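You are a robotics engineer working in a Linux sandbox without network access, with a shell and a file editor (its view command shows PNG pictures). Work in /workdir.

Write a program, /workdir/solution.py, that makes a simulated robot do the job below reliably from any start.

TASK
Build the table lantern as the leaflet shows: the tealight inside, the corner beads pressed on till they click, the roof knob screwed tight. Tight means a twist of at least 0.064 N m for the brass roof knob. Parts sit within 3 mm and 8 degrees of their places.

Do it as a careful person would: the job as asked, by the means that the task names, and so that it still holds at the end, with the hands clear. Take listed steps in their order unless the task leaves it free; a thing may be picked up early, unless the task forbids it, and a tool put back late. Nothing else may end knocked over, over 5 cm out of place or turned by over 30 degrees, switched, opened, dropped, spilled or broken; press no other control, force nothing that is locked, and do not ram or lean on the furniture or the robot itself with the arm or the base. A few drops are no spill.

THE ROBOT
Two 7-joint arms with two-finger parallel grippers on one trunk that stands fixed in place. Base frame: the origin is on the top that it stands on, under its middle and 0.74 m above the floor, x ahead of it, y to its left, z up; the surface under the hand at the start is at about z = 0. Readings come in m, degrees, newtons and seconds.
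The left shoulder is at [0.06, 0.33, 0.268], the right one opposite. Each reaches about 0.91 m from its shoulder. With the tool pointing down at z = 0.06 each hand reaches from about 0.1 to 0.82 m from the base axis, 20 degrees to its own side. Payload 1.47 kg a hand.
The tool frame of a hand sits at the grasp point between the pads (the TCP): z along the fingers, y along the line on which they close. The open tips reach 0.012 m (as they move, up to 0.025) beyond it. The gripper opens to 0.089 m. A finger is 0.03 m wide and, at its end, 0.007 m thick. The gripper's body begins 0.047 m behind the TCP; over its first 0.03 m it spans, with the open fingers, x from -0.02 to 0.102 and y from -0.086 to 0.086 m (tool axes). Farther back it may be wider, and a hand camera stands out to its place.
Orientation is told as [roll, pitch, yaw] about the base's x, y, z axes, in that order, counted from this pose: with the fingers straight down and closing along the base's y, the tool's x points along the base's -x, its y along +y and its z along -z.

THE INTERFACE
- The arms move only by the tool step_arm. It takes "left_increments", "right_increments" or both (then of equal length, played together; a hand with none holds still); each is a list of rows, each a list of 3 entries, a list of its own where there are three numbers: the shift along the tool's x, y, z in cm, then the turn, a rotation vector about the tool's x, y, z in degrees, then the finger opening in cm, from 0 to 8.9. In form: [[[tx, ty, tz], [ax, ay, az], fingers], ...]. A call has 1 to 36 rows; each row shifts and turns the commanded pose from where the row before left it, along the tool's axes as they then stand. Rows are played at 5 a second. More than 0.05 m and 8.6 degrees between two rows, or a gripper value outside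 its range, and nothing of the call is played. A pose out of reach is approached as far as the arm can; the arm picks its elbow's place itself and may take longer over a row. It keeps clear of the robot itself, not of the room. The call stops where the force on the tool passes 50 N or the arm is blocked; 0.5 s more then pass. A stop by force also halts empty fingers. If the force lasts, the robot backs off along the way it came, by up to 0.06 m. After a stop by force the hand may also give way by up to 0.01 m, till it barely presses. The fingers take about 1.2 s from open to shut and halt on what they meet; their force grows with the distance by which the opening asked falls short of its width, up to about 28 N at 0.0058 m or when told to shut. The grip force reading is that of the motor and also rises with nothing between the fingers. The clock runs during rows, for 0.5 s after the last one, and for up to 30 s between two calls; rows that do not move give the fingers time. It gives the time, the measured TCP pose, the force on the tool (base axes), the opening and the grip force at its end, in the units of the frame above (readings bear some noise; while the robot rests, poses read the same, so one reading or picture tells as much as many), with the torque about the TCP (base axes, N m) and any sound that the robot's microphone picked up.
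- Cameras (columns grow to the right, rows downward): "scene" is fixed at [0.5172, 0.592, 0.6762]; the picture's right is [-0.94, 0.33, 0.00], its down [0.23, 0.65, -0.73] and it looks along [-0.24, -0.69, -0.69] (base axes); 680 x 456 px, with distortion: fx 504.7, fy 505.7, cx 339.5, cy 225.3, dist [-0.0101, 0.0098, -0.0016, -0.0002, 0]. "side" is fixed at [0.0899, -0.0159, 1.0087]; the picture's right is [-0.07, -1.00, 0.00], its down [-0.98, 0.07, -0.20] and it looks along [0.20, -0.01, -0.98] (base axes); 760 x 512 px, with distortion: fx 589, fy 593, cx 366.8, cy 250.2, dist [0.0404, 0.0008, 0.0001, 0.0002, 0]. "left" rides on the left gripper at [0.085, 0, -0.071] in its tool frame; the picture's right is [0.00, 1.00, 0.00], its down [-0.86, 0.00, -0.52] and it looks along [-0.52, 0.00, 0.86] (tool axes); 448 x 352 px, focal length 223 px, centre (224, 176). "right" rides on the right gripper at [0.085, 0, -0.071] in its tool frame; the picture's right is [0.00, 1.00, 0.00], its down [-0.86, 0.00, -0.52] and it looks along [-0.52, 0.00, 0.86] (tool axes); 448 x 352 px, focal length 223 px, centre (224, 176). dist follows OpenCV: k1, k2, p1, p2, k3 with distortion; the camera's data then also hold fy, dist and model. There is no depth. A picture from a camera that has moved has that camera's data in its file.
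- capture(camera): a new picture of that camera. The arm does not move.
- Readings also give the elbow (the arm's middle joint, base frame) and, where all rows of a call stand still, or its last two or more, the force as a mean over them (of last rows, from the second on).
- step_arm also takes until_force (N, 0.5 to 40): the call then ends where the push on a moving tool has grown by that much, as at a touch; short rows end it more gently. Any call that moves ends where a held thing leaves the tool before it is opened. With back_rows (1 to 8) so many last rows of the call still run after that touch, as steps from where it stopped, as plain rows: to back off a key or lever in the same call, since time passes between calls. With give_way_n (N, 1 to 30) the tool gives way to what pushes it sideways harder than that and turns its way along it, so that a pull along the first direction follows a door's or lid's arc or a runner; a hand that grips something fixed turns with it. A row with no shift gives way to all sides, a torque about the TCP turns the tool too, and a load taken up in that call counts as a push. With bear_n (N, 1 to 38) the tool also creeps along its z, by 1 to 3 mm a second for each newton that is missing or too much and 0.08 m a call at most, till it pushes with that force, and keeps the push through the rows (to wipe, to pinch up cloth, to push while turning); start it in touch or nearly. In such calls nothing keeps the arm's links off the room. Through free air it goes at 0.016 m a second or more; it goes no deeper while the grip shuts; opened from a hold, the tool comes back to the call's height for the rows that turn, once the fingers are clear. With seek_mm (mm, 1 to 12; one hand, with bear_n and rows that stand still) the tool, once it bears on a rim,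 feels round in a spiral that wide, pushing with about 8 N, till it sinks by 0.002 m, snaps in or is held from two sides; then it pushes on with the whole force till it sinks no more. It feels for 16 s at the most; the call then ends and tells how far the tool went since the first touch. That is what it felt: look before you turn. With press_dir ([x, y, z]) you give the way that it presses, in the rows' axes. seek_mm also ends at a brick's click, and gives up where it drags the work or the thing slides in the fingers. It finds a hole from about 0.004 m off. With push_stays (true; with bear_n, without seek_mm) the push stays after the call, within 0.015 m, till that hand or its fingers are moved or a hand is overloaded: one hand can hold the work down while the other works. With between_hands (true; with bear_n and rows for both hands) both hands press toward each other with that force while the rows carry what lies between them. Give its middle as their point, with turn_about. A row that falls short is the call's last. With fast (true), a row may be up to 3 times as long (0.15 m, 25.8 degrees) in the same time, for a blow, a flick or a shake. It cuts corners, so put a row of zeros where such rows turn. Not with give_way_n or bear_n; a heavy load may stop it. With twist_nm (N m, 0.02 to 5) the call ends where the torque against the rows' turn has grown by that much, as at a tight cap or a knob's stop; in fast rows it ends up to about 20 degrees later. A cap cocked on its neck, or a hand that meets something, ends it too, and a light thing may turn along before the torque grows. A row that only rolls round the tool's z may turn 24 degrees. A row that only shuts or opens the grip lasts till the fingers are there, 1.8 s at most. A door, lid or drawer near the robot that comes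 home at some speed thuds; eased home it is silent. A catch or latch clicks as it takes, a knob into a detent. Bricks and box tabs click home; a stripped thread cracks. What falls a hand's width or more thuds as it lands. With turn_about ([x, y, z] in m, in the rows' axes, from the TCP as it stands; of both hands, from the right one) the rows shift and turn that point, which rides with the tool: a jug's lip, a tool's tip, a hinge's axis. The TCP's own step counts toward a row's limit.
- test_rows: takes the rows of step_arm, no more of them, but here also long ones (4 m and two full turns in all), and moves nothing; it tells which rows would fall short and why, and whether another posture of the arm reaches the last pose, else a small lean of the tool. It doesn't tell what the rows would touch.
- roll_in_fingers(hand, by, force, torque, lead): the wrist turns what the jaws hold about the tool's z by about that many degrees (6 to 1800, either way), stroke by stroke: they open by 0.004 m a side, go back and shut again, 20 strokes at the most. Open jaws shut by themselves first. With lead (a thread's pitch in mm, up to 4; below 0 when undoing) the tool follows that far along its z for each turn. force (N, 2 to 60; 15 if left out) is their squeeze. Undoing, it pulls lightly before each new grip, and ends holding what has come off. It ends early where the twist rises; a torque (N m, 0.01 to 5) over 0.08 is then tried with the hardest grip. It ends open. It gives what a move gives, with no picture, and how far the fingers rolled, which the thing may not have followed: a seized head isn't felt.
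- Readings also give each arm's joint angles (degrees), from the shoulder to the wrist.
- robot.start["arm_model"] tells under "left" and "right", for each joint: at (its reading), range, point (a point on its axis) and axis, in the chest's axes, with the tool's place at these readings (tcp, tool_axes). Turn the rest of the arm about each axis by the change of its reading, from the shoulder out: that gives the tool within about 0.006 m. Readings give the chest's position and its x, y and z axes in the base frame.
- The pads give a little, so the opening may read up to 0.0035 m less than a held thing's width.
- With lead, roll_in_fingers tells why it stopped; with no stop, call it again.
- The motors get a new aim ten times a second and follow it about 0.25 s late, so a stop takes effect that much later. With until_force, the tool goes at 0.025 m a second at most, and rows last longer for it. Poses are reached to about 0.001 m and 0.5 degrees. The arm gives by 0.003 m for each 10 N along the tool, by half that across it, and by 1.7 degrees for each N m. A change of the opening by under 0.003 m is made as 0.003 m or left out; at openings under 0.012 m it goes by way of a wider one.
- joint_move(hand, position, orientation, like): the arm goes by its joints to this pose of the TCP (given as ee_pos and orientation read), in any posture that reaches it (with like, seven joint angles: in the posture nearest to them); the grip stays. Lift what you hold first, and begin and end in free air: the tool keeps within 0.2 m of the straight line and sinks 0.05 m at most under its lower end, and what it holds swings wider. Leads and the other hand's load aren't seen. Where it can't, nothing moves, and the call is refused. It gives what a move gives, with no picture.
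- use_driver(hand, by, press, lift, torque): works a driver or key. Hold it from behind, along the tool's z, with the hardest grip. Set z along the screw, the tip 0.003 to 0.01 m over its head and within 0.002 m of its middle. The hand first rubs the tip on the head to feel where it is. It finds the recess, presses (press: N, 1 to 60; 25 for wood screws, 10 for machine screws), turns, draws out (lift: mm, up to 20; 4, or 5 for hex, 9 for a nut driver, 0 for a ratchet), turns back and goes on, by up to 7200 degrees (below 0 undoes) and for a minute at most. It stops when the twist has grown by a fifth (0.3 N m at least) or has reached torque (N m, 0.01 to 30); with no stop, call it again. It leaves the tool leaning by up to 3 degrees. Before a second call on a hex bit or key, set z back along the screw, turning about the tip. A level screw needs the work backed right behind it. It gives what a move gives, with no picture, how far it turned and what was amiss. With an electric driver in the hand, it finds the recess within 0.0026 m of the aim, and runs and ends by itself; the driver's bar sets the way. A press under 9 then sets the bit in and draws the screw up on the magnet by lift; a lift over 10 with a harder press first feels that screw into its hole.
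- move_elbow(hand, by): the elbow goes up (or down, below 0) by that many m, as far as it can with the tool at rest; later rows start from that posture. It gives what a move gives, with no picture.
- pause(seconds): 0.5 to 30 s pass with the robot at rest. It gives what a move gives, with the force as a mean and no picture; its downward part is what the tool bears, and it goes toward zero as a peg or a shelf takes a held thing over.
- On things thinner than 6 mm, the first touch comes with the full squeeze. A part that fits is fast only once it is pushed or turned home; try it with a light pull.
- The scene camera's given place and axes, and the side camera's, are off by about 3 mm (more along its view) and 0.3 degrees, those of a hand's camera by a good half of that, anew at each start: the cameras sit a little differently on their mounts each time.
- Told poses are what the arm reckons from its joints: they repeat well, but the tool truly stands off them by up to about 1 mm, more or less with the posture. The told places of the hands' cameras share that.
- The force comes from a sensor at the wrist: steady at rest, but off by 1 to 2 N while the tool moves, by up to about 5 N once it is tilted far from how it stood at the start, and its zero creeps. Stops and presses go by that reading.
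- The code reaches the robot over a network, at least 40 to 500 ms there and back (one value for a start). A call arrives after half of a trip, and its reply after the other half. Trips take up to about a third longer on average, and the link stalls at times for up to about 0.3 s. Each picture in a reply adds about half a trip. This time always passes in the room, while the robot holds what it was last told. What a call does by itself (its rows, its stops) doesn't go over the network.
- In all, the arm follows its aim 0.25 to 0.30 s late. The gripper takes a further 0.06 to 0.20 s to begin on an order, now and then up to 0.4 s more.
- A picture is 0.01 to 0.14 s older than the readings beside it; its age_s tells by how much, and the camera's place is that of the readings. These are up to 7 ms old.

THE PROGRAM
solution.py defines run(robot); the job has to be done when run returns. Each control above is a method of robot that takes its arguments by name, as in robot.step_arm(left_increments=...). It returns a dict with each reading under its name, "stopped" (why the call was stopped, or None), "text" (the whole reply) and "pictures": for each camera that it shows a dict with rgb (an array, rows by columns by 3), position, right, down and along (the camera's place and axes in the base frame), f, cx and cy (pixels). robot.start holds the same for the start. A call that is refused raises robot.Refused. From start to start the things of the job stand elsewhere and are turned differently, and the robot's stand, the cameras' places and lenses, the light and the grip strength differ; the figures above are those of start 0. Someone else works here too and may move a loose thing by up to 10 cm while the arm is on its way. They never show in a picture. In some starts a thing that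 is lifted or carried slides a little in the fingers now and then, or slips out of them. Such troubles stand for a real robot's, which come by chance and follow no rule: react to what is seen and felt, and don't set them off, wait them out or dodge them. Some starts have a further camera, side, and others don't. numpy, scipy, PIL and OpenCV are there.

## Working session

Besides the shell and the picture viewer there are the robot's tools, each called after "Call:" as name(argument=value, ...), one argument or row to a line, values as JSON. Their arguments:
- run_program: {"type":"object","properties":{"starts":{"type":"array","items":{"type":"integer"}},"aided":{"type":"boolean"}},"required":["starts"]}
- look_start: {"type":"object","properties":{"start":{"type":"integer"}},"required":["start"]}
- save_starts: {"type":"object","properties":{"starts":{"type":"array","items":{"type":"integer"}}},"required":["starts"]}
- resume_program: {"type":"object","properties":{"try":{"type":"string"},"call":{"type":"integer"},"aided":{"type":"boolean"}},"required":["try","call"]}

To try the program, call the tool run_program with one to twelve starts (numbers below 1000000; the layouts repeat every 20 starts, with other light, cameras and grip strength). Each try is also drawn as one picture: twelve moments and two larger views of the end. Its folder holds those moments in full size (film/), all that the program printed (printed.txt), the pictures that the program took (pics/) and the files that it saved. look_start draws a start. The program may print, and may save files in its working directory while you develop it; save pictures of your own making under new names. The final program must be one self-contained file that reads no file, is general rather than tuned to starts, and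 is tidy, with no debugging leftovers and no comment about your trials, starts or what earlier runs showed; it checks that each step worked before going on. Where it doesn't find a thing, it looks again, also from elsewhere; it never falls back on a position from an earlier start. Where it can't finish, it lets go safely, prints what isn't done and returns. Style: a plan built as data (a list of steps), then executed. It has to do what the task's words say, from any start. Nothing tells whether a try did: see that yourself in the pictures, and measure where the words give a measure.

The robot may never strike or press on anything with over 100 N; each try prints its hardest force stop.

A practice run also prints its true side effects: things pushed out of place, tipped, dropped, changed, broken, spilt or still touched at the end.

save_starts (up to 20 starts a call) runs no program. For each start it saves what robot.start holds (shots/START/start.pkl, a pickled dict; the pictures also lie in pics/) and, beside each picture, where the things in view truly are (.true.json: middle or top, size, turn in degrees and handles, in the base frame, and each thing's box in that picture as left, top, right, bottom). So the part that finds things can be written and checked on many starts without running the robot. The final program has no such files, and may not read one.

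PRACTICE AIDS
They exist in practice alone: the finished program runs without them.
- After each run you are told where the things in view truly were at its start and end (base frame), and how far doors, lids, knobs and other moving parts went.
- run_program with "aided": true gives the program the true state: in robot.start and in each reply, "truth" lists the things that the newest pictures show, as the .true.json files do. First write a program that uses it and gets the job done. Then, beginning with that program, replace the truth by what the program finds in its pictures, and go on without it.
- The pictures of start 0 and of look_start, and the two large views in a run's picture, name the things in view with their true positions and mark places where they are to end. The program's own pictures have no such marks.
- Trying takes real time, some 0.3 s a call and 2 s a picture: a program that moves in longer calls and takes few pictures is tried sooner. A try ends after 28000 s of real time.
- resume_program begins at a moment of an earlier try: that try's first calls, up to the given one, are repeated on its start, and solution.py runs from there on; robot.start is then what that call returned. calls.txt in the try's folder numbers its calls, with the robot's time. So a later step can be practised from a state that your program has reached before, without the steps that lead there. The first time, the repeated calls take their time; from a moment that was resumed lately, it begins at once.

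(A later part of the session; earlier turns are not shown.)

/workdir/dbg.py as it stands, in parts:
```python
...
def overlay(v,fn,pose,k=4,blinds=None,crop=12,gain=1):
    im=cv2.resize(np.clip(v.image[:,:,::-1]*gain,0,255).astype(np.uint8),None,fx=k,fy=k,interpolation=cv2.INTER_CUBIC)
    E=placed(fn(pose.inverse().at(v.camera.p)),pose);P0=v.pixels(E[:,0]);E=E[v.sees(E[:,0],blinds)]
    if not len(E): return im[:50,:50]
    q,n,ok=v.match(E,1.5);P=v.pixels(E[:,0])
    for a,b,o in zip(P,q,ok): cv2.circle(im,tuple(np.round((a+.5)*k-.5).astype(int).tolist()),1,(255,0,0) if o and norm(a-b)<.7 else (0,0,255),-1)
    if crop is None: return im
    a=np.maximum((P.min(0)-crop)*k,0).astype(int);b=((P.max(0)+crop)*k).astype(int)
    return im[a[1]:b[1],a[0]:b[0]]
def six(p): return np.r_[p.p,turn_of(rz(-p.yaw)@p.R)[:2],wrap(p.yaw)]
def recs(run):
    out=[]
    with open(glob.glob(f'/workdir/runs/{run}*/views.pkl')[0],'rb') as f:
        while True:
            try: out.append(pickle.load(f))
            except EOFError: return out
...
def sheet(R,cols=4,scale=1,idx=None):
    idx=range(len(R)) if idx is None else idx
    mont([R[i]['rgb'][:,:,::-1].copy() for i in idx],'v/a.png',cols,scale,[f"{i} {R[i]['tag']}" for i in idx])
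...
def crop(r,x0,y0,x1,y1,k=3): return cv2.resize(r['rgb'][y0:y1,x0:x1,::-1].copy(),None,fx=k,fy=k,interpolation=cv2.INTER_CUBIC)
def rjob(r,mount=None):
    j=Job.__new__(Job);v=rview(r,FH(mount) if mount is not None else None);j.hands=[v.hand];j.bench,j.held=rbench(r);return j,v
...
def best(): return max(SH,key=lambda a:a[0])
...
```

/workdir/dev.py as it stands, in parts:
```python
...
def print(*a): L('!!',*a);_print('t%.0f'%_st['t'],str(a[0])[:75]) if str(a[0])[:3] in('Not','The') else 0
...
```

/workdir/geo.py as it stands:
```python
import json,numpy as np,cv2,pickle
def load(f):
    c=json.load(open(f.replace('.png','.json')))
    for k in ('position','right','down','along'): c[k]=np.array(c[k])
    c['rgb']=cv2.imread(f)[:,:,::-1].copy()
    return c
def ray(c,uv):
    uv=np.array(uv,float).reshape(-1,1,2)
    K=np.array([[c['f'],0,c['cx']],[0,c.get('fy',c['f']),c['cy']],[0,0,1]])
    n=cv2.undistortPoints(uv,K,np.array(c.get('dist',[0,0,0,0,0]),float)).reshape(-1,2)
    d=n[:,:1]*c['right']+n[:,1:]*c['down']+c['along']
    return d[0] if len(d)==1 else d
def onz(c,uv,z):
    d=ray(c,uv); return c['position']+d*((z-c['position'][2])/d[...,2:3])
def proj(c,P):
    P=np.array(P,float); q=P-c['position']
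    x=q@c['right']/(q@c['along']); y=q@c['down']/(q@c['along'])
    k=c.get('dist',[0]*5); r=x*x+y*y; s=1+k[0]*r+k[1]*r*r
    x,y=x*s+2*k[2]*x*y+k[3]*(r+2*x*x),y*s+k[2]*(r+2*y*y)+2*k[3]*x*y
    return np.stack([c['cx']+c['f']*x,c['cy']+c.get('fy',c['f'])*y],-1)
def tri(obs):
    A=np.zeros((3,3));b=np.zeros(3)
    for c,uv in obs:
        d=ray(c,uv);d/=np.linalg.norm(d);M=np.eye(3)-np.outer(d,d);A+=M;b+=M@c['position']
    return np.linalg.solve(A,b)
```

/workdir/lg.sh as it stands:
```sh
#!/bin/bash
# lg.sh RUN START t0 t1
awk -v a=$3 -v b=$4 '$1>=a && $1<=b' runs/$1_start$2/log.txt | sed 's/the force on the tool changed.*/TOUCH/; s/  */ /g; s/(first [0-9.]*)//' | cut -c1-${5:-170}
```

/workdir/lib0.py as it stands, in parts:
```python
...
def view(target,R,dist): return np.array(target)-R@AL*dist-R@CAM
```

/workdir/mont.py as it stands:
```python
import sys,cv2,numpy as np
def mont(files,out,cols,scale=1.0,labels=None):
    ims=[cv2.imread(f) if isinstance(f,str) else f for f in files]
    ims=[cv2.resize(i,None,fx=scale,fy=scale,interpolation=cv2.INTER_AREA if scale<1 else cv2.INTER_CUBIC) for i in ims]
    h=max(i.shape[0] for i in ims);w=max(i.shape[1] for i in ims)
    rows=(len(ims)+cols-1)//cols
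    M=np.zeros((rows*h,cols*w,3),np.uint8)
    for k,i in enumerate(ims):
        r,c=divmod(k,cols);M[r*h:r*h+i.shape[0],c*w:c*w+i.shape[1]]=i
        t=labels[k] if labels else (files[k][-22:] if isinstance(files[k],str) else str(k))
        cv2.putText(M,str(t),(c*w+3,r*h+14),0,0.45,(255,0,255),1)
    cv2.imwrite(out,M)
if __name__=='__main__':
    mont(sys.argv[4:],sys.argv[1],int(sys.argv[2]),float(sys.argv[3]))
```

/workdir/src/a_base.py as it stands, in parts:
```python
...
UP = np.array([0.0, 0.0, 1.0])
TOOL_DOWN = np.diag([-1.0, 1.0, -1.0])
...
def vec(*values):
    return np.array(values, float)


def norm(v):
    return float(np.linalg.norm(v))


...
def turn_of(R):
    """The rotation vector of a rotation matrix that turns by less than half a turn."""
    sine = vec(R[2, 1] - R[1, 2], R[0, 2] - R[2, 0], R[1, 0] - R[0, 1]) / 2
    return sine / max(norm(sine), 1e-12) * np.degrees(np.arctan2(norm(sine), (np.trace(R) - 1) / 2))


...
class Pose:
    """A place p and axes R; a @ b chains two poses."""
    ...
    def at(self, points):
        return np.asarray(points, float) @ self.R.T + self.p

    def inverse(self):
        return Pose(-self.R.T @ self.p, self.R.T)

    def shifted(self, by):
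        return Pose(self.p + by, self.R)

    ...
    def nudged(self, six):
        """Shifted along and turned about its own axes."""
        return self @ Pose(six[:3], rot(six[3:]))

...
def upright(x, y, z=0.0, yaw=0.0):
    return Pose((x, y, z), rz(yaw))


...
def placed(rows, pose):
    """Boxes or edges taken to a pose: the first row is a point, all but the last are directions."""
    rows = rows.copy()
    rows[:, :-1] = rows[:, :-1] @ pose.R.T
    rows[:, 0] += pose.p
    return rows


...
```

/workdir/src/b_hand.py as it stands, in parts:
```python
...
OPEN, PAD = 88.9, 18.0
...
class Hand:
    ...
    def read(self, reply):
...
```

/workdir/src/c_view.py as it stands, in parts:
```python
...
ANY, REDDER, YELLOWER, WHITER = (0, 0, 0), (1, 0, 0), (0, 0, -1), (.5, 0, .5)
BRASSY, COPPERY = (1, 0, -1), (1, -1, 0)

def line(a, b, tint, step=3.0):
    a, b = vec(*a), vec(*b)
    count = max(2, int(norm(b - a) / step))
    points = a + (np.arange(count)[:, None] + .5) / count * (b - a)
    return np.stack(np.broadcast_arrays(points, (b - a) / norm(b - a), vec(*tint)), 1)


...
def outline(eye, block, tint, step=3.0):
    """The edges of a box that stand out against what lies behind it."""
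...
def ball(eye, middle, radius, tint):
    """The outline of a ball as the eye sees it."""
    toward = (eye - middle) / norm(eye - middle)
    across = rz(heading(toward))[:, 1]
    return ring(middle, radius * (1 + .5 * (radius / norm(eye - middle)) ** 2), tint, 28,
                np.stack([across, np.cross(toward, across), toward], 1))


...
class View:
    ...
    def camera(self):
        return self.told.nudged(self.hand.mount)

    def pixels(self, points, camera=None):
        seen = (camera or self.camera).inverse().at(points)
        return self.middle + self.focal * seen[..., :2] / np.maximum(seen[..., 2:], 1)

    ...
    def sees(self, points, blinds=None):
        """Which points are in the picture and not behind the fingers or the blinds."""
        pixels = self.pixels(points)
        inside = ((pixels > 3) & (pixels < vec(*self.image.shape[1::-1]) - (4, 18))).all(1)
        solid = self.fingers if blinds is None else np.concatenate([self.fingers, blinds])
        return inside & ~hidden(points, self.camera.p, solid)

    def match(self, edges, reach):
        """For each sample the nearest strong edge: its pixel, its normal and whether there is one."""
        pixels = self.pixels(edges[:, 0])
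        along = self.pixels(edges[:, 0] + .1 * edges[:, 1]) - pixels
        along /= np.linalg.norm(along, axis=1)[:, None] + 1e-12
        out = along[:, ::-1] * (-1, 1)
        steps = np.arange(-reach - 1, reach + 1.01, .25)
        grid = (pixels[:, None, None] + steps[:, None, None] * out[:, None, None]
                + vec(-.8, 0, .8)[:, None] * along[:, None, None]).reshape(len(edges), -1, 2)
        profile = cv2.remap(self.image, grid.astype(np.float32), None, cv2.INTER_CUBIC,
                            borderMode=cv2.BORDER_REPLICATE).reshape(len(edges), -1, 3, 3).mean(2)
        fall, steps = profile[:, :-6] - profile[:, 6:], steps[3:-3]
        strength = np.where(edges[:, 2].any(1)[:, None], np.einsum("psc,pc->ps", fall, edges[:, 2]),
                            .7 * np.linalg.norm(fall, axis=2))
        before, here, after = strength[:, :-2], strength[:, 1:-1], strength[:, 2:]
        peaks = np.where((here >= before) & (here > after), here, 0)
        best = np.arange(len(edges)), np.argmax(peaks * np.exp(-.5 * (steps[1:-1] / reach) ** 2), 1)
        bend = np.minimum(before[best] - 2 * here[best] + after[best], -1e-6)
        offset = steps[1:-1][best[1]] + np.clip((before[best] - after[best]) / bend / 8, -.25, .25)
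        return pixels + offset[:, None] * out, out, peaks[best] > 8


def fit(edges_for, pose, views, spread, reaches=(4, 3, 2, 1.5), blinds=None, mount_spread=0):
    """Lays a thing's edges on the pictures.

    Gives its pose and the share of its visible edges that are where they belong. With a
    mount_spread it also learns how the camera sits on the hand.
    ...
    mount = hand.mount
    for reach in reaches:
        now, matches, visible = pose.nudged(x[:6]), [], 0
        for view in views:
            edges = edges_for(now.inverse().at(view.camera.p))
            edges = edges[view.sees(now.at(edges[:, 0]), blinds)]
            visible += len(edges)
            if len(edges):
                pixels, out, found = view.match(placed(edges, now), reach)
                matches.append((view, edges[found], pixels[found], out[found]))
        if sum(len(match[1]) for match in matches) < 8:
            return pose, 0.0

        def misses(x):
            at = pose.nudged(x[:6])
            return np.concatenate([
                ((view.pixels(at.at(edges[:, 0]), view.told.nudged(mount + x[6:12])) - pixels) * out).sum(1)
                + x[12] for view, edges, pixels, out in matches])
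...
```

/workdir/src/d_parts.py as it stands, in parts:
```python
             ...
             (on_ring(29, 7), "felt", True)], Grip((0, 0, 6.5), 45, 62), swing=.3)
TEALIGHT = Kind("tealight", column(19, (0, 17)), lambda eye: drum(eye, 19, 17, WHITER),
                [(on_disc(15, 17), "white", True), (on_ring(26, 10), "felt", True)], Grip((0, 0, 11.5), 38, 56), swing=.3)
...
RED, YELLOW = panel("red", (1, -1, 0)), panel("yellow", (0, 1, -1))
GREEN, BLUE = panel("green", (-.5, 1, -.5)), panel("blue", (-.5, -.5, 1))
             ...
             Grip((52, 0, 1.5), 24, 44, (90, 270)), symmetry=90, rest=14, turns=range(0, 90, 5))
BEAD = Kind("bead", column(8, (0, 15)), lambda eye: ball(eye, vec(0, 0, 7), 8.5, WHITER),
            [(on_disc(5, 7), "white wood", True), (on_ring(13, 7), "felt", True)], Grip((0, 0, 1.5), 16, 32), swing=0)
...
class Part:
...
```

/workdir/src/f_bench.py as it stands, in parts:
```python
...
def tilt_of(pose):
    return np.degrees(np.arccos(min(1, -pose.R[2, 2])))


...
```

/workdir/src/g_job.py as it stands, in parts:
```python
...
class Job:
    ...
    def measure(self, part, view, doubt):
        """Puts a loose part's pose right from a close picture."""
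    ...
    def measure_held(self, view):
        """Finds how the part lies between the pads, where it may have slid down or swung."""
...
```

View /workdir/v/b.png

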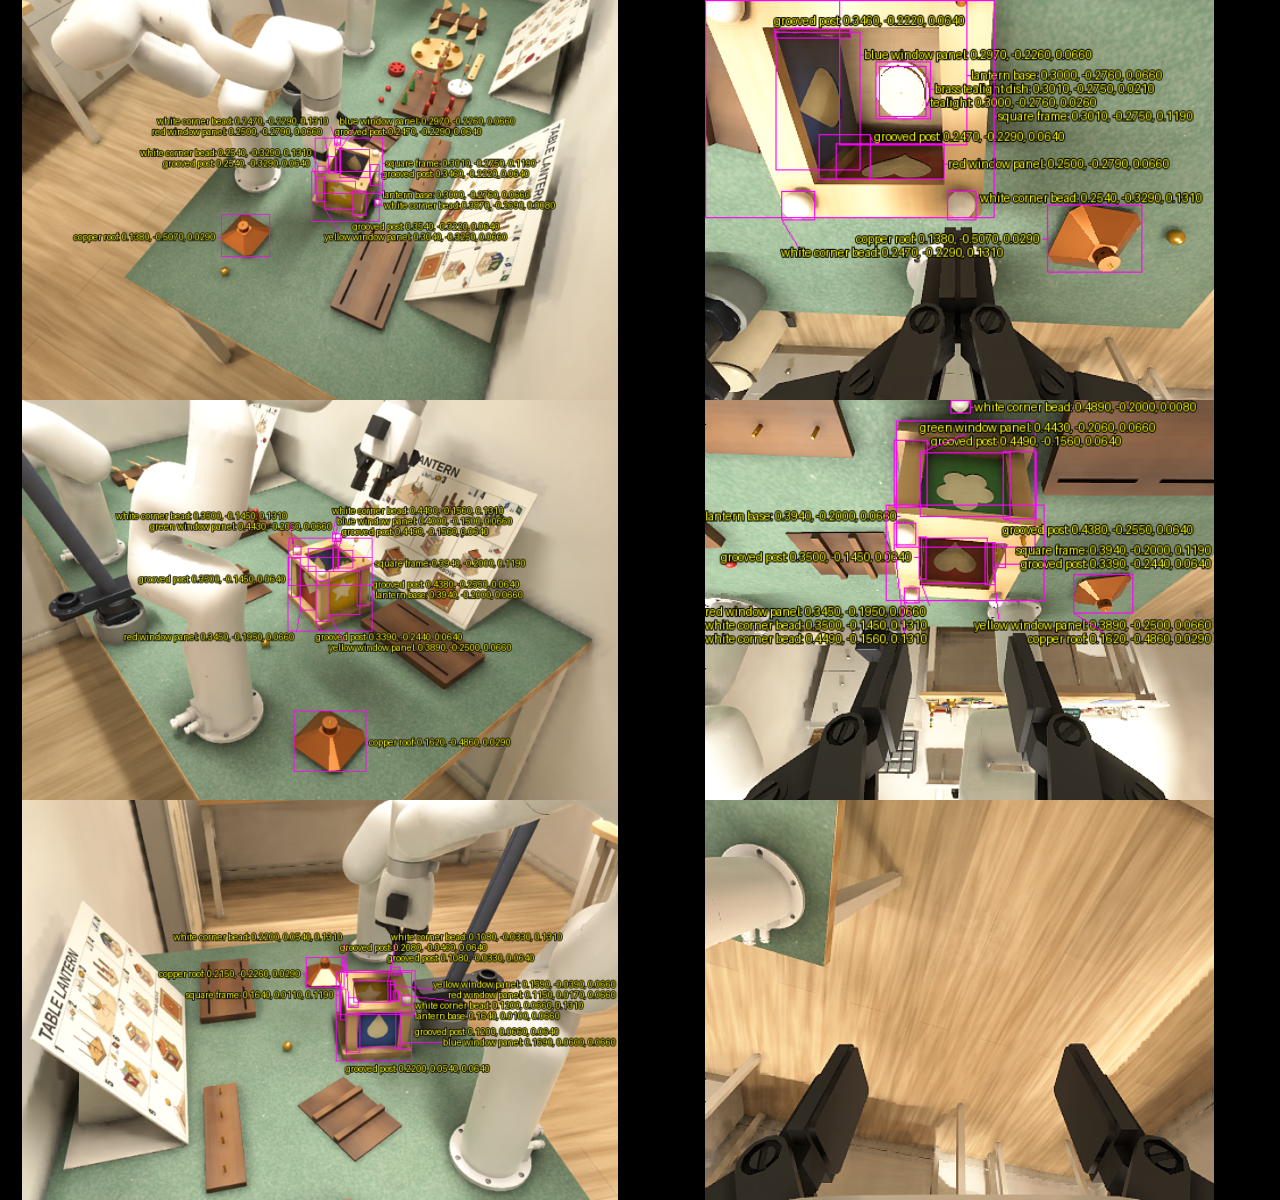

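```bash
cd /workdir
./lg.sh 027 48 478 530 | grep -v lantern | cut -c1-110; cat > t.py <<'E'
exec(open('dbg.py').read())
R=recs('027_start48')
print(R[50]['truth'][0])
for i in range(47,56):
    r=R[i]
    if r['held']:
        P=Pose(*r['tool'])@Pose(*r['held'][1:])
        t=[t for t in r['truth'] if 'green' in str(t)]
        print(i,P.at((0,0,47.5)),six(P)[3:],[ (x['middle'],x.get('size'),x.get('turn')) for x in t])
sheet(R,3,1,[49,50,51,52,53,54])
E
python t.py
```

```text
 481 look 46 r [ 496. -473. 100.] yaw 90 tilt 0 q7 71/72 elb 549 w 30.0
 481 part green panel [1.26 0.3 0. ] share 0.75  
 492 look 47 r [ 439. -195. 232.] yaw 89 tilt 0 q7 107/111 elb 565 w 2.9
 492 held [ 0.01 -0.07 -0.11 -0.08 -6.42 -0.01] share 0.76  
 494 look 48 r [ 440. -193. 232.] yaw 89 tilt 6 q7 113/111 elb 565 w 2.9
 494 held [-0.3 0.27 1.63 0.05 8.59 0.18] share 0.76  
 496 look 49 r [ 440. -195. 234.] yaw 89 tilt 2 q7 105/111 elb 564 w 2.9
 496 held [ 0.04 0.05 -0.39 0. -8.67 -0.14] share 0.80  
 496 host shift [-0.07 0.08 0.01] 0.9625
 501 lower 95.8 off [0.35 0.46] F [0.1, 0.8, -0.4] () stop
 504 look 50 r [ 440. -193. 234.] yaw 89 tilt 7 q7 113/111 elb 565 w 2.9
 504 held [-0.33 -0.14 3.24 -0.06 3.9 -0.03] share 0.78  
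 506 look 51 r [ 442. -203. 237.] yaw 85 tilt 3 q7 112/114 elb 565 w 2.9
 506 held [-0.15 0.12 2.83 -0.16 1.9 0.14] share 0.78  
 506 host shift [-0.1 0.15 -0. ] 0.8863636363636364
 509 !! green panel between its posts: stopped in row 1 (right hand): TOUCH
 511 == green panel between its posts
 513 look 52 r [ 441. -204. 240.] yaw 84 tilt 1 q7 111/114 elb 564 w 2.9
 513 held [-0.02 -0.22 0.63 0.09 1.69 -0.05] share 0.79  
 513 host shift [-0.03 0.08 -0. ] 0.9084967320261438
 518 lower 93.0 off [0.56 0.32] F [0.3, 0.3, -0.8] () stop
 519 lower 92.1 off [0.96 0.32] F [0.3, 0.0, -0.8] (8.0,) stop
 522 look 53 r [ 441. -204. 240.] yaw 84 tilt 1 q7 109/114 elb 564 w 2.9
 522 held [ 0.05 0.11 0.45 -0.01 3.9 0.13] share 0.74  
 524 look 54 r [ 442. -208. 240.] yaw 83 tilt 5 q7 106/115 elb 564 w 2.9
 524 held [ 0.01 -0.02 0.15 -0.07 0.01 -0.05] share 0.78  
 524 host shift [-0.09 0.05 0.01] 0.95
{'name': 'lantern base', 'centre': [0.392, -0.197, 0.066], 'size': [0.138, 0.138, 0.132], 'yaw': 85.0, 'tilt': 0, 'foot_top_z': [0.0, 0.132]}Traceback (most recent call last):
  File "/workdir/t.py", line 9, in <module>
    print(i,P.at((0,0,47.5)),six(P)[3:],[ (x['middle'],x.get('size'),x.get('turn')) for x in t])
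                                           ~^^^^^^^^^^
KeyError: 'middle'
```

View /workdir/v/a.png

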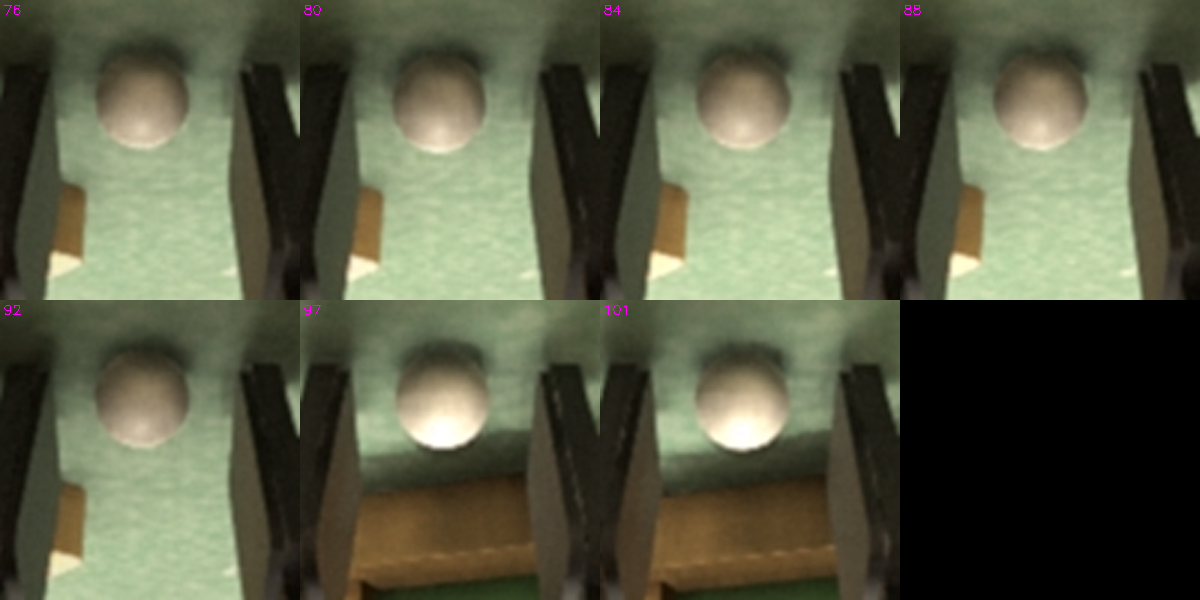

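```bash
cd /workdir && cat > t.py <<'E'
exec(open('dbg.py').read())
R=recs('027_start48')
ims=[]
for i in range(47,55):
    r=R[i]
    if r['held']:
        P=Pose(*r['tool'])@Pose(*r['held'][1:])
        t=[t for t in r['truth'] if 'green' in str(t)]
        print(i,P.at((0,0,47.5)),six(P)[3:],[ (x['centre'],x.get('tilt'),x.get('yaw')) for x in t])
    ims.append(crop(r,184,0,264,352,2))
mont(ims,'v/a.png',8,1,[str(i) for i in range(47,55)])
E
python t.py
```

```text
47 [ 439.02 -193.67  183.6 ] [ 0.    0.2  89.12] [([0.439, -0.195, 0.177], 0, -91.0)]
48 [ 439.67 -193.99  183.93] [-0.12  0.08 89.04] [([0.439, -0.199, 0.178], 6, -91.0)]
49 [ 440.31 -192.9   184.  ] [-0.08  0.17 88.85] [([0.44, -0.193, 0.179], 2, -91.0)]
50 [ 439.44 -193.25  183.9 ] [ 0.22  0.1  88.85] [([0.44, -0.2, 0.179], 7, -91.0)]
51 [ 441.89 -202.17  184.15] [-0.21  0.1  84.82] [([0.441, -0.206, 0.182], 4, -96.0)]
52 [ 440.96 -202.03  184.2 ] [ 0.04  0.19 84.56] [([0.441, -0.206, 0.185], 3, -96.0)]
53 [ 440.78 -202.58  183.86] [ 0.05  0.38 84.7 ] [([0.44, -0.207, 0.186], 4, -96.0)]
54 [ 442.12 -204.7   183.59] [-0.14 -0.02 82.86] [([0.442, -0.206, 0.186], 1, -97.0)]
```

View /workdir/v/a.png

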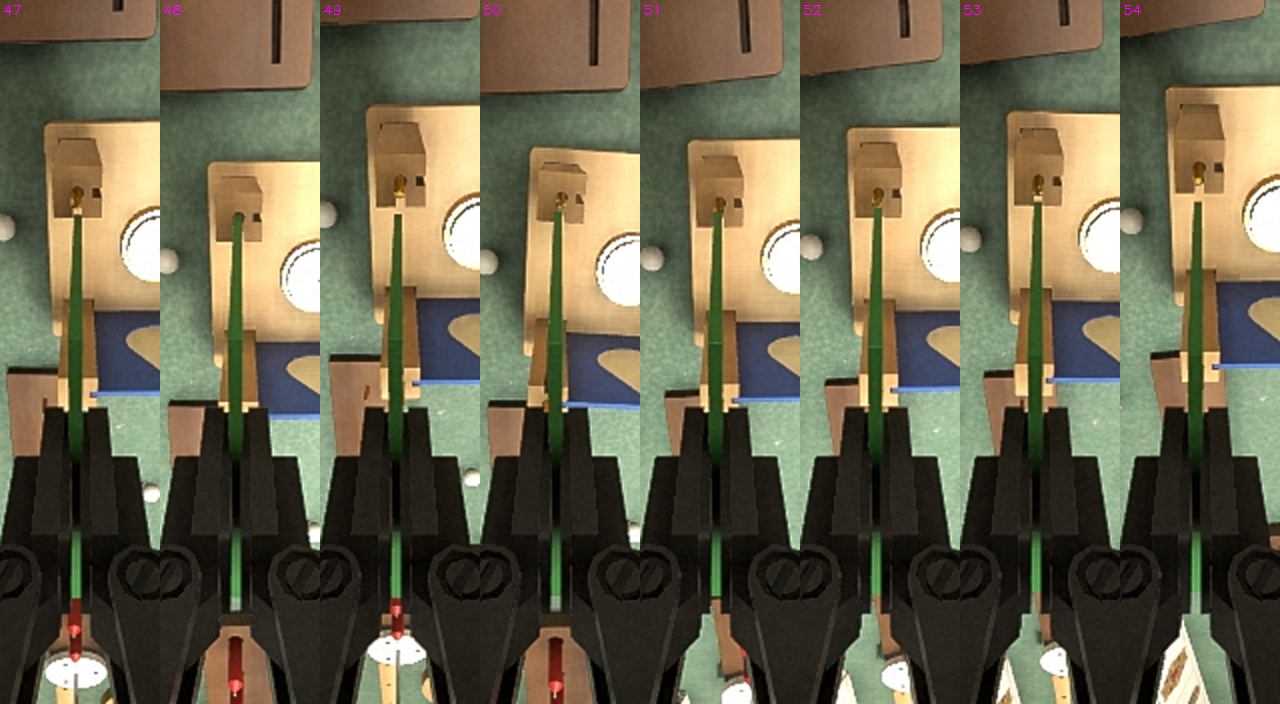

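```bash
cd /workdir && cat > hs.py <<'E'
# test set of held views: (run,i,rec,first held pose, truth centre,tilt)
exec(open('dbg.py').read())
NAMES={'dish':'brass tealight dish','tealight':'tealight','post':'grooved post','frame':'square frame','roof':'copper roof','bead':'white corner bead'}
MID={'dish':7,'tealight':8.5,'post':50,'frame':4.5,'roof':29,'bead':7.5,'knob':8}
def heldset(runs):
    out=[]
    for run in runs:
        R=recs(run);first=None
        for i,r in enumerate(R):
            if not r['held']: first=None;continue
            n=r['held'][0];first=first or Pose(*r['held'][1:])
            c=(Pose(*r['tool'])@first).at((0,0,MID.get(n,47.5)))
            T=[t for t in r['truth'] or [] if t['name']==NAMES.get(n,n.replace(' panel',' window panel')) and norm(1000*vec(*t['centre'])-c)<20]
            out.append((run,i,r,first,T[0] if T else None,c))
    return out
E
cat > t.py <<'E'
exec(open('hs.py').read())
S=heldset(['027_start%d'%s for s in range(40,52)])
pickle.dump([(a,i,r,(f.p,f.R),T,c) for a,i,r,f,T,c in S],open('held.pkl','wb'))
import collections
seen=set()
for run,i,r,first,T,c in S:
    if T and (run,id(first)) not in seen:
        d=1000*vec(*T['centre'])-c;tl=tilt_of(Pose(R=(Pose(*r['tool'])@first).R@TOOL_DOWN))
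        if norm(d)>2.6 or abs(T['tilt']-tl)>1.6: print(run[-2:],i,r['held'][0],d,T['tilt'],round(tl));seen.add((run,id(first)))
print(collections.Counter(s[2]['held'][0] for s in S))
E
python t.py
```

```text
40 60 yellow panel [-0.48  0.85  1.09] 0 3
43 85 bead [ 0.1  -1.43  2.7 ] 3 0
46 43 blue panel [  1.66   1.04 -12.7 ] 0 0
46 88 roof [ 0.35  0.97 -5.52] 0 2
48 20 post [ 0.55  0.87 -0.7 ] 2 0
48 26 post [ 0.44  0.76 -0.5 ] 2 0
48 47 green panel [-0.02 -1.33 -6.6 ] 0 0
49 78 bead [0.27 1.51 0.2 ] 6 0
50 65 bead [ 0.33 -0.23  0.8 ] 2 0
Counter({'post': 58, 'bead': 56, 'yellow panel': 53, 'knob': 43, 'green panel': 24, 'roof': 17, 'dish': 16, 'tealight': 14, 'blue panel': 14, 'red panel': 13, 'frame': 11})
```

```bash
cd /workdir && cat > t.py <<'E'
exec(open('hs.py').read())
S=pickle.load(open('held.pkl','rb'))
ims=[]
for run,i,r,first,T,c in S:
    if (run[-2:],i) in (('48',47),('48',49),('46',43),('40',60)):
        j,v=rjob(r);j.held.pose=Pose(*first);SH.clear();j.measure_held(v)
        pads=upright(*v.tool.at((0,0,PAD)),v.tool.yaw)
        print(run,i,'true',1000*vec(*T['centre'])-c)
        part=Part(j.held.kind, pads.inverse()@v.tool@Pose(*first))
        print(np.array([[s,(pads.inverse()@p).p[2],turn_of((pads.inverse()@p).R)[1]] for s,p in sorted(SH,key=lambda a:-a[0])[:8]]).T)
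        dz=(1000*vec(*T['centre'])-c)[2]
        im=overlay(v,part.edges,pads.shifted(dz*UP),k=4,crop=14);ims.append(im)
h=max(i.shape[0] for i in ims)
cv2.imwrite('v/a.png',np.hstack([np.pad(i,((0,h-i.shape[0]),(0,4),(0,0))) for i in ims]))
E
python t.py
```

```text
027_start40 60 true [-0.48  0.85  1.09]
[[ 0.85  0.81  0.75  0.73  0.68  0.59  0.59  0.54]
 [ 0.44  0.47  1.49  3.57 -5.19 -5.56 -5.64 -9.15]
 [-3.23 -3.16 -4.58  2.31  0.46  0.54  0.57 -4.32]]
027_start46 43 true [  1.66   1.04 -12.7 ]
[[  0.78   0.74   0.74   0.73   0.7    0.69   0.69   0.67]
 [-12.49 -10.15 -10.05 -10.4   -5.97  -6.15  -6.1   -6.27]
 [  1.28  -4.34  -4.24   4.79   2.56   2.57   2.62   2.5 ]]
027_start48 47 true [-0.02 -1.33 -6.6 ]
[[ 0.76  0.76  0.75  0.75  0.72  0.71  0.71  0.69]
 [-6.52 -6.57  0.11 -1.12 -5.06 -7.93 -8.13  3.62]
 [-0.84 -0.87 -6.42 -5.12  1.37  0.28  0.34  2.72]]
027_start48 49 true [-0.55 -0.89 -6.57]
[[ 0.8   0.78  0.78  0.78  0.76  0.76  0.76  0.75]
 [-5.17 -3.37 -3.33 -7.73 -0.63 -7.59 -5.94 -3.27]
 [-1.93 -3.65 -3.6   0.19 -6.18  0.16  0.64  1.24]]
```

View /workdir/v/a.png

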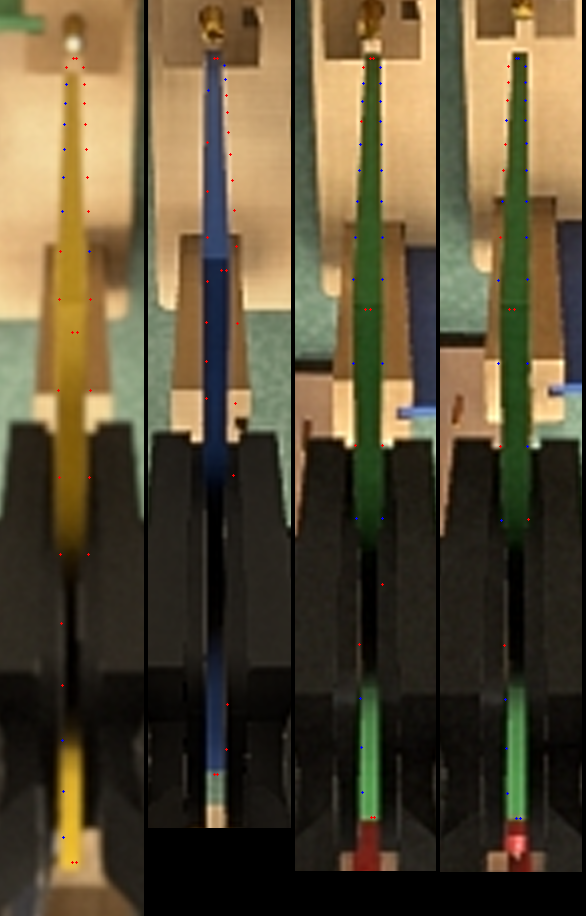

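```bash
cd /workdir && python - <<'E'
import re
p='src/c_view.py';s=open(p).read()
s=s.replace('''        """For each sample the nearest strong edge: its pixel, its normal and whether there is one."""''','''        """For each sample the nearest strong edge: its pixel, its normal and its strength."""''')
s=s.replace('''        return pixels + offset[:, None] * out, out, peaks[best] > 8
''','''        return pixels + offset[:, None] * out, out, peaks[best]

    def agreement(self, edges):
        """How clearly the picture has edges right at the samples, from 0 to 1."""
        edges = edges[self.sees(edges[:, 0])]
        return np.sqrt(np.minimum(self.match(edges, 1.25)[2] / 40, 1)).mean() if len(edges) else 0
''')
s=s.replace('''                pixels, out, found = view.match(placed(edges, now), reach)
                matches.append((view, edges[found], pixels[found], out[found]))''','''                pixels, out, strength = view.match(placed(edges, now), reach)
                found = strength > 8
                matches.append((view, edges[found], pixels[found], out[found]))''')
open(p,'w').write(s)
s=open('dbg.py').read().replace("q,n,ok=v.match(E,1.5);","q,n,ok=v.match(E,1.5);ok=ok>8;");open('dbg.py','w').write(s)
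E
cat > t.py <<'E'
exec(open('dbg.py').read())
# bead tints on table views
import collections
res=collections.defaultdict(list)
for s in range(40,52):
    R=recs('027_start%d'%s)
    for i,r in enumerate(R):
        if r['tag'].startswith('bead') and not r['held'] and r['tool'][0][2]<140:
            j,v=rjob(r);bs=[p for p in j.bench.loose if p.kind is BEAD]
            if not bs: continue
            part=min(bs,key=lambda p:norm((p.pose.p-r['tool'][0])[:2]));p0=part.pose;out=[]
            for tint in (WHITER,(1,-1,0),(1.5,-1.5,0),(1,-1.6,.7),(1,-2,1),(1.5,-2,.7),ANY):
                BEAD.edges=lambda eye: ball(eye, vec(0, 0, 7), 8.5, tint)
                part.pose=p0;SH.clear()
                try: j.measure(part,v,4)
                except Missing: pass
                out.append((best()[0],best()[1].p[:2]))
            med=np.median([o[1] for o in out],0)
            res[r['tool'][0][2]<60].append([(o[0],norm(o[1]-med)) for o in out])
for k,a in res.items():
    a=np.array(a);print(k,len(a));print('min',a[...,0].min(0),'p10',np.percentile(a[...,0],10,0),'dev mean',a[...,1].mean(0),'max',a[...,1].max(0))
E
OMP_NUM_THREADS=1 python t.py
```

```text
False 48
min [0.86 0.39 0.5  0.75 0.39 0.93 0.86] p10 [0.92 0.67 0.86 0.87 0.61 0.96 0.92] dev mean [0.06 0.13 0.13 0.05 0.31 0.03 0.07] max [0.51 0.38 0.38 0.34 3.36 0.14 0.55]
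True 47
min [0.39 0.   0.25 0.32 0.   0.54 0.79] p10 [0.49 0.   0.38 0.36 0.   0.68 0.82] dev mean [0.12 0.16 0.18 0.08 0.2  0.09 0.13] max [0.56 0.9  1.3  0.27 0.67 0.41 0.65]
```

```bash
cd /workdir && cat > t.py <<'E'
exec(open('dbg.py').read())
import collections
res=collections.defaultdict(list)
for s in range(40,52):
    R=recs('027_start%d'%s)
    for i,r in enumerate(R):
        if r['tag'].startswith('bead') and not r['held'] and r['tool'][0][2]<140:
            j,v=rjob(r);bs=[p for p in j.bench.loose if p.kind is BEAD]
            if not bs: continue
            part=min(bs,key=lambda p:norm((p.pose.p-r['tool'][0])[:2]));p0=part.pose;out=[]
            for tint in (WHITER,(1.5,-2,.7),(2,-2.5,1),ANY):
                BEAD.edges=lambda eye: ball(eye, vec(0, 0, 7), 8.5, tint)
                o=[]
                for sh in (0,28):
                    part.pose=p0.shifted(sh*vec(*v.tool.R[:2,0],0));SH.clear()
                    try: j.measure(part,v,4 if r['tool'][0][2]>60 else 0)
                    except Missing: pass
                    o+=[best()[0],v.agreement(placed(BEAD.edges(best()[1].inverse().at(v.camera.p)),best()[1]))]
                out.append(o)
            res[r['tool'][0][2]<60].append(out)
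for k,a in res.items():
    a=np.array(a);print(k,len(a));print('true min share',a[...,0].min(0),'agr',a[...,1].min(0),'\nfalse p90',np.percentile(a[...,2],90,0),np.percentile(a[...,3],90,0),'max',a[...,2].max(0),a[...,3].max(0))
E
OMP_NUM_THREADS=1 python t.py
```

```text
False 48
true min share [0.86 0.93 0.93 0.86] agr [0.85 0.77 0.91 0.87] 
false p90 [0.3  0.   0.29 0.45] [0.37 0.2  0.34 0.45] max [0.43 0.   0.46 0.5 ] [0.42 0.24 0.42 0.5 ]
True 47
true min share [0.39 0.5  0.61 0.79] agr [0.35 0.55 0.61 0.71] 
false p90 [0.   0.   0.   0.23] [0.22 0.19 0.24 0.35] max [0.14 0.   0.   0.32] [0.3  0.23 0.27 0.41]
```

```bash
cd /workdir && python - <<'E'
p='src/c_view.py';s=open(p).read()
s=s.replace("BRASSY, COPPERY = (1, 0, -1), (1, -1, 0)","BRASSY, COPPERY, LESS_GREEN = (1, 0, -1), (1, -1, 0), (2, -2.5, 1)")
open(p,'w').write(s)
p='src/d_parts.py';s=open(p).read()
s=s.replace("ball(eye, vec(0, 0, 7), 8.5, WHITER)","ball(eye, vec(0, 0, 7), 8.5, LESS_GREEN)")
open(p,'w').write(s)
E
cat > t.py <<'E'
exec(open('hs.py').read())
import sys,collections
S=pickle.load(open('held.pkl','rb'))
def mh(view,held,pen=.004):
    kind=held.kind;pads=upright(*view.tool.at((0, 0, PAD)), view.tool.yaw)
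    part = Part(kind, pads.inverse() @ view.tool @ held.pose)
    def edges(eye): return part.edges(eye) * vec(1, 1, kind.vivid)[:, None]
    spread = (.2, .4, 2, .2 * kind.swing, kind.swing, .25 * kind.swing)
    pose,_=fit(edges,pads,[view],(0,.4,0,.2*kind.swing,0,.25*kind.swing),(2.5,1.5))
    own=edges(pads.inverse().at(view.camera.p))
    def score(z,sw): return view.agreement(placed(own,pose.nudged((0,0,z,0,sw,0))))-pen*(abs(z)+abs(sw))
    z,sw=max(((z,sw) for z in np.arange(2,-19,-1) for sw in set(np.linspace(-4,4,17)*kind.swing)),key=lambda a:score(*a))
    g=pose.nudged((0,0,z,0,sw,0))
    pose,share=fit(edges,g,[view],spread,(2,1.5))
    return view.tool.inverse()@pose@part.pose,share,view.agreement(placed(own,pose))
def snap(kind,h):
    if not kind.symmetry: return Pose(h.p*(1,0,1),h.R) if kind.name in('bead','knob') else h
    return h
def panel2(kind,tint,w):
    pane=kind.solid
    def edges(eye):
        every = outline(eye, pane, tint, 10)
        tops=[line((x,-.5,95),(x,.5,95),ANY) for x in (-43.5,43.5) if x*eye[0]>0]
        every=np.concatenate([every]+tops)
        return np.repeat(every, np.where(every[:, 1, 1], w, 1), 0)
    kind.edges=edges
if len(sys.argv)>2:
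  for k,t in ((RED,(1,-1,0)),(YELLOW,(0,1,-1)),(GREEN,(-.5,1,-.5)),(BLUE,(-.5,-.5,1))): panel2(k,t,int(sys.argv[2]))
res=collections.defaultdict(list);cnt=collections.Counter();t0=time.time()
for run,i,r,first,T,c in S:
    n=r['held'][0];cnt[run,n]+=1
    if sys.argv[1] not in n or cnt[run,n]>(8 if n in('bead','post') or run[-2:]=='48' else 2): continue
    j,v=rjob(r);first=Pose(*first);out=[]
    pads=upright(*v.tool.at((0,0,PAD)),v.tool.yaw)
    for dz,sw in ((0,0),(6,0),(4,3*min(1,j.held.kind.swing/2))):
        pr=v.tool.inverse()@pads.nudged((0,0,dz,0,sw,0))@pads.inverse()@v.tool@first
        h,share,agr=mh(v,Part(j.held.kind,pr))
        P=v.tool@h;out.append(np.r_[pads.inverse().at(P.p),share,agr])
        if dz==0: err=1000*vec(*T['centre'])-P.at((0,0,MID.get(n,47.5))) if T else np.zeros(3)
    out=np.array(out);dev=abs(out[1:,:3]-out[0,:3]).max(0)
    res[n].append(np.r_[abs(err),dev,out[0,3:]])
    if dev.max()>1.2 or abs(err).max()>2.2: print(run[-2:],i,n,'err',err,'dev',dev,out[:,3],out[:,4])
for n,a in res.items(): a=np.array(a);print(n,len(a),'mean',a.mean(0),'minshare',a[:,6:].min(0))
print(time.time()-t0)
E
export OMP_NUM_THREADS=1; (python t.py panel > v/o1.txt &  python t.py panel 8 > v/o2.txt; wait); cat v/o1.txt v/o2.txt
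```

```text
41 55 yellow panel err [-1.13 -0.5   0.41] dev [0.07 0.49 1.44] [0.88 0.8  0.91] [0.77 0.8  0.72]
43 47 green panel err [ 0.07  1.26 -1.17] dev [1.91 0.12 3.  ] [0.77 0.71 0.75] [0.67 0.67 0.58]
44 57 red panel err [ 0.03 -0.54  1.96] dev [5.3  0.05 6.45] [0.81 0.81 0.78] [0.66 0.66 0.75]
45 63 green panel err [ 0.24  0.57 -0.54] dev [1.46 0.13 0.61] [0.76 0.73 0.93] [0.69 0.61 0.75]
46 43 blue panel err [2.28 0.5  1.38] dev [3.2  0.2  4.69] [0.78 0.74 0.78] [0.82 0.79 0.82]
46 44 blue panel err [ 1.74 -0.05  4.35] dev [1.56 0.26 3.85] [1.   0.8  0.78] [0.88 0.8  0.78]
46 49 green panel err [-0.41  1.31  1.01] dev [0.24 0.05 1.2 ] [1.   0.81 1.  ] [0.77 0.66 0.77]
47 53 green panel err [-0.55  0.61  0.46] dev [4.33 0.3  6.11] [0.86 0.86 0.73] [0.78 0.76 0.73]
48 47 green panel err [-0.07 -1.79 -0.08] dev [3.03 0.05 1.39] [0.76 0.76 0.74] [0.62 0.62 0.59]
48 48 green panel err [-0.38 -2.33  1.82] dev [ 5.76  0.15 12.11] [0.71 0.68 0.71] [0.65 0.61 0.6 ]
48 50 green panel err [ 0.3  -5.38 -5.17] dev [0.96 0.11 0.52] [0.75 0.75 0.73] [0.66 0.67 0.67]
48 51 green panel err [-0.53 -2.16  0.28] dev [4.57 0.02 2.42] [0.78 0.76 0.74] [0.67 0.66 0.64]
48 52 green panel err [-0.53 -6.31 -8.51] dev [13.58  0.03  8.05] [0.71 0.71 0.77] [0.66 0.65 0.61]
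48 53 green panel err [-0.7  -5.77 -6.73] dev [11.32  0.14  5.7 ] [0.73 0.71 0.72] [0.6  0.56 0.59]
48 54 green panel err [-0.05 -1.21  0.22] dev [13.75  0.06 13.99] [0.8  0.75 0.8 ] [0.66 0.6  0.66]
48 58 yellow panel err [ 2.28 -0.42  0.3 ] dev [2.35 0.14 1.66] [0.78 0.84 0.78] [0.77 0.73 0.66]
49 55 blue panel err [ 1.78 -0.56 -1.33] dev [5.07 0.12 2.44] [0.8  0.87 0.75] [0.79 0.84 0.8 ]
49 68 red panel err [0.1  0.85 0.14] dev [1.56 0.06 5.72] [0.82 0.8  0.8 ] [0.81 0.85 0.79]
blue panel 14 mean [0.94 0.25 0.92 0.9  0.1  0.92 0.87 0.84] minshare [0.71 0.54]
green panel 22 mean [0.4  1.8  1.53 2.95 0.09 2.74 0.79 0.69] minshare [0.61 0.51]
yellow panel 13 mean [0.84 0.46 0.42 0.43 0.14 0.49 0.86 0.78] minshare [0.74 0.69]
red panel 12 mean [0.31 0.65 0.57 0.83 0.09 1.19 0.9  0.85] minshare [0.78 0.66]
36.1744327545166
44 57 red panel err [ 0.03 -0.54  1.96] dev [0.64 0.04 2.18] [0.78 0.78 0.78] [0.63 0.63 0.72]
46 43 blue panel err [2.42 0.39 1.03] dev [2.99 0.02 4.3 ] [0.74 0.71 0.74] [0.78 0.74 0.79]
46 44 blue panel err [ 1.31 -0.14  0.51] dev [2.37 0.1  0.86] [0.78 0.77 0.75] [0.79 0.78 0.75]
46 49 green panel err [-0.45  1.45  3.07] dev [0.06 0.01 0.3 ] [0.78 0.78 0.77] [0.64 0.64 0.64]
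46 55 yellow panel err [ 2.29 -0.13  0.31] dev [2.77 0.02 1.28] [0.78 0.77 0.77] [0.72 0.72 0.72]
47 53 green panel err [-0.52  0.59  0.28] dev [3.89 0.22 5.82] [0.92 0.94 0.73] [0.7  0.7  0.63]
48 48 green panel err [-0.37 -2.33  1.83] dev [0.65 0.04 0.4 ] [0.7  0.7  0.71] [0.59 0.59 0.61]
48 50 green panel err [ 0.45 -3.    1.51] dev [0.38 0.07 0.24] [0.73 0.76 0.75] [0.63 0.62 0.62]
48 51 green panel err [-0.53 -1.85  0.99] dev [3.52 0.09 1.88] [0.74 0.74 0.74] [0.66 0.64 0.63]
48 52 green panel err [-0.1  -2.24  1.03] dev [3.16 0.08 1.67] [0.76 0.76 0.75] [0.65 0.64 0.62]
48 53 green panel err [-0.3  -1.33 -0.88] dev [3.52 0.04 1.9 ] [0.71 0.72 0.71] [0.61 0.59 0.62]
48 54 green panel err [-0.01 -1.17  0.18] dev [1.86 0.05 0.88] [0.75 0.74 0.77] [0.64 0.59 0.64]
48 58 yellow panel err [ 2.28 -0.43  0.31] dev [0.45 0.2  0.23] [0.77 0.74 0.75] [0.77 0.76 0.81]
49 68 red panel err [ 0.06  0.84 -0.  ] dev [1.26 0.15 0.66] [0.77 0.78 0.78] [0.8  0.8  0.99]
blue panel 14 mean [0.74 0.24 0.67 0.52 0.08 0.52 0.86 0.83] minshare [0.68 0.67]
green panel 22 mean [0.36 1.23 0.79 0.92 0.08 0.78 0.85 0.67] minshare [0.7  0.57]
yellow panel 13 mean [0.86 0.51 0.34 0.35 0.1  0.34 0.87 0.76] minshare [0.74 0.68]
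red panel 12 mean [0.29 0.68 0.77 0.29 0.09 0.49 0.9  0.82] minshare [0.76 0.63]
42.22942519187927
```

```bash
cd /workdir && cat > t.py <<'E'
exec(open('hs.py').read())
S=pickle.load(open('held.pkl','rb'))
import collections
cnt=collections.Counter();ims=[]
TI={'red':(1,-1,0),'yel':(0,1,-1),'gre':(-.5,1,-.5),'blu':(-.5,-.5,1)}
for run,i,r,first,T,c in S:
    n=r['held'][0];cnt[run,n]+=1
    if 'panel' not in n or cnt[run,n]>1: continue
    j,v=rjob(r);P=v.tool@Pose(*first)
    dz=(1000*vec(*T['centre'])-c)[2];P=P.shifted(dz*UP*(abs(dz)>3))
    eye=P.inverse().at(v.camera.p);s=np.sign(eye[0]);t=TI[n[:3]]
    E=np.concatenate([line((s*43.5,-.5*s,0),(s*43.5,.5*s,0),t)[:1],line((s*43.5,-.5*s,95),(s*43.5,.5*s,95),ANY)[:1],line((-s*43.5,.5*s,95),(-s*43.5,-.5*s,95),t)[:1]])
    E[:,0,1]=0;E=placed(E,P);E[:,0]-=np.outer((v.tool.inverse().at(E[:,0]))[:,1],v.tool.R[:,1])
    px,out,st=v.match(E,5);p0=v.pixels(E[:,0])
    print(run[-2:],n[:3],r['side'][0],(px-p0)[:,1],st.round(),'x',round(first[0][0],1))
E
python t.py
```

```text
40 blu l [1.86 1.81 1.06] [29.  5. 26.] x 0.6
40 gre r [ 0.23 -0.96 -1.14] [13. 54. 10.] x 0.9
40 yel r [0.26 0.47 1.05] [12.  9. 47.] x -1.2
41 blu l [-0.48 -1.03 -0.13] [51. 30. 54.] x -0.8
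41 gre r [ 0.17 -0.   -0.38] [14. 54.  6.] x -1.2
41 yel r [ 0.91  0.58 -5.25] [16. 66.  0.] x 0.2
41 red r [-0.5   0.46 -0.11] [46. 52. 42.] x -0.2
42 blu l [ 0.04 -0.2   0.05] [31. 28. 32.] x -0.1
42 gre r [ 0.54  0.42 -0.05] [15. 55.  4.] x -0.5
42 yel r [0.53 1.23 0.87] [17. 33. 64.] x -0.5
42 red r [-0.56  0.66  0.26] [18. 71.  6.] x -1.3
43 blu r [-0.66 -0.36 -0.55] [42. 59. 62.] x 0.1
43 gre r [1.15 2.59 0.86] [12. 16. 43.] x 1.1
43 yel r [ 0.04 -0.12  0.11] [23. 56. 55.] x 0.1
43 red r [ 0.24  0.26 -1.  ] [21. 73.  7.] x 0.2
44 blu r [-0.76 -0.23  0.5 ] [39.  8. 50.] x -0.0
44 gre r [-0.68  0.06  0.45] [11. 16. 15.] x 0.8
44 yel r [-0.25  0.59  1.07] [17. 14. 49.] x -0.4
44 red r [-0.71 -2.73 -0.42] [17. 27. 61.] x -0.4
45 blu l [0.55 1.44 1.84] [39. 13. 25.] x -0.4
45 gre r [-0.9  -1.57 -0.98] [14. 86. 12.] x -0.4
45 yel r [-0.78 -0.47  1.23] [25. 38. 46.] x -0.6
45 red r [-0.63 -0.55  0.16] [ 17. 101.  31.] x -1.3
46 blu l [-2.06 -3.03 -0.35] [32. 49. 28.] x -0.3
46 gre r [-1.31 -1.8   0.38] [14. 67.  8.] x -0.9
46 yel r [-1.78 -2.   -0.2 ] [20. 74. 62.] x -0.4
46 red r [-0.76 -0.7  -0.01] [22. 89.  7.] x -0.6
47 blu l [0.92 0.79 1.7 ] [48. 28. 56.] x 0.2
47 gre r [ 0.69 -0.65 -1.19] [14. 77. 13.] x 0.8
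47 yel r [1.05 1.22 0.35] [16. 57. 72.] x 0.7
47 red r [ 0.39  0.17 -0.08] [32. 52. 29.] x -0.5
48 blu r [-0.    0.31  1.15] [48. 65. 63.] x 0.7
48 gre r [-0.73 -1.38  0.74] [10. 14. 49.] x -1.1
48 yel r [-2.01 -1.35  0.35] [25. 91. 66.] x -0.3
48 red r [-0.66 -0.91 -0.54] [10. 31.  7.] x -0.1
49 blu l [-1.79 -0.86  0.47] [37. 28. 32.] x -1.5
49 gre r [-0.23 -1.23  0.02] [16. 78. 17.] x -1.1
49 yel r [-0.11 -1.64 -0.86] [17. 89. 14.] x -0.2
49 red r [-0.81 -1.12 -0.17] [56. 60. 36.] x -0.7
50 blu l [-1.2  -0.85  0.84] [43. 29. 27.] x -0.8
50 gre r [-0.73 -0.99  0.76] [21. 92. 15.] x -0.2
50 yel r [-0.25 -0.29  0.79] [21. 66. 60.] x -0.9
50 red r [-0.05 -0.26  0.32] [ 29. 106.  22.] x 0.2
51 blu l [-0.86 -1.5  -0.19] [45. 75. 90.] x 0.1
51 gre r [-1.25 -1.61 -0.11] [14. 90. 13.] x -0.7
51 yel r [-0.97 -1.86  0.67] [19. 65. 87.] x 0.0
51 red r [0.28 1.42 0.92] [14. 46. 34.] x 0.0
```

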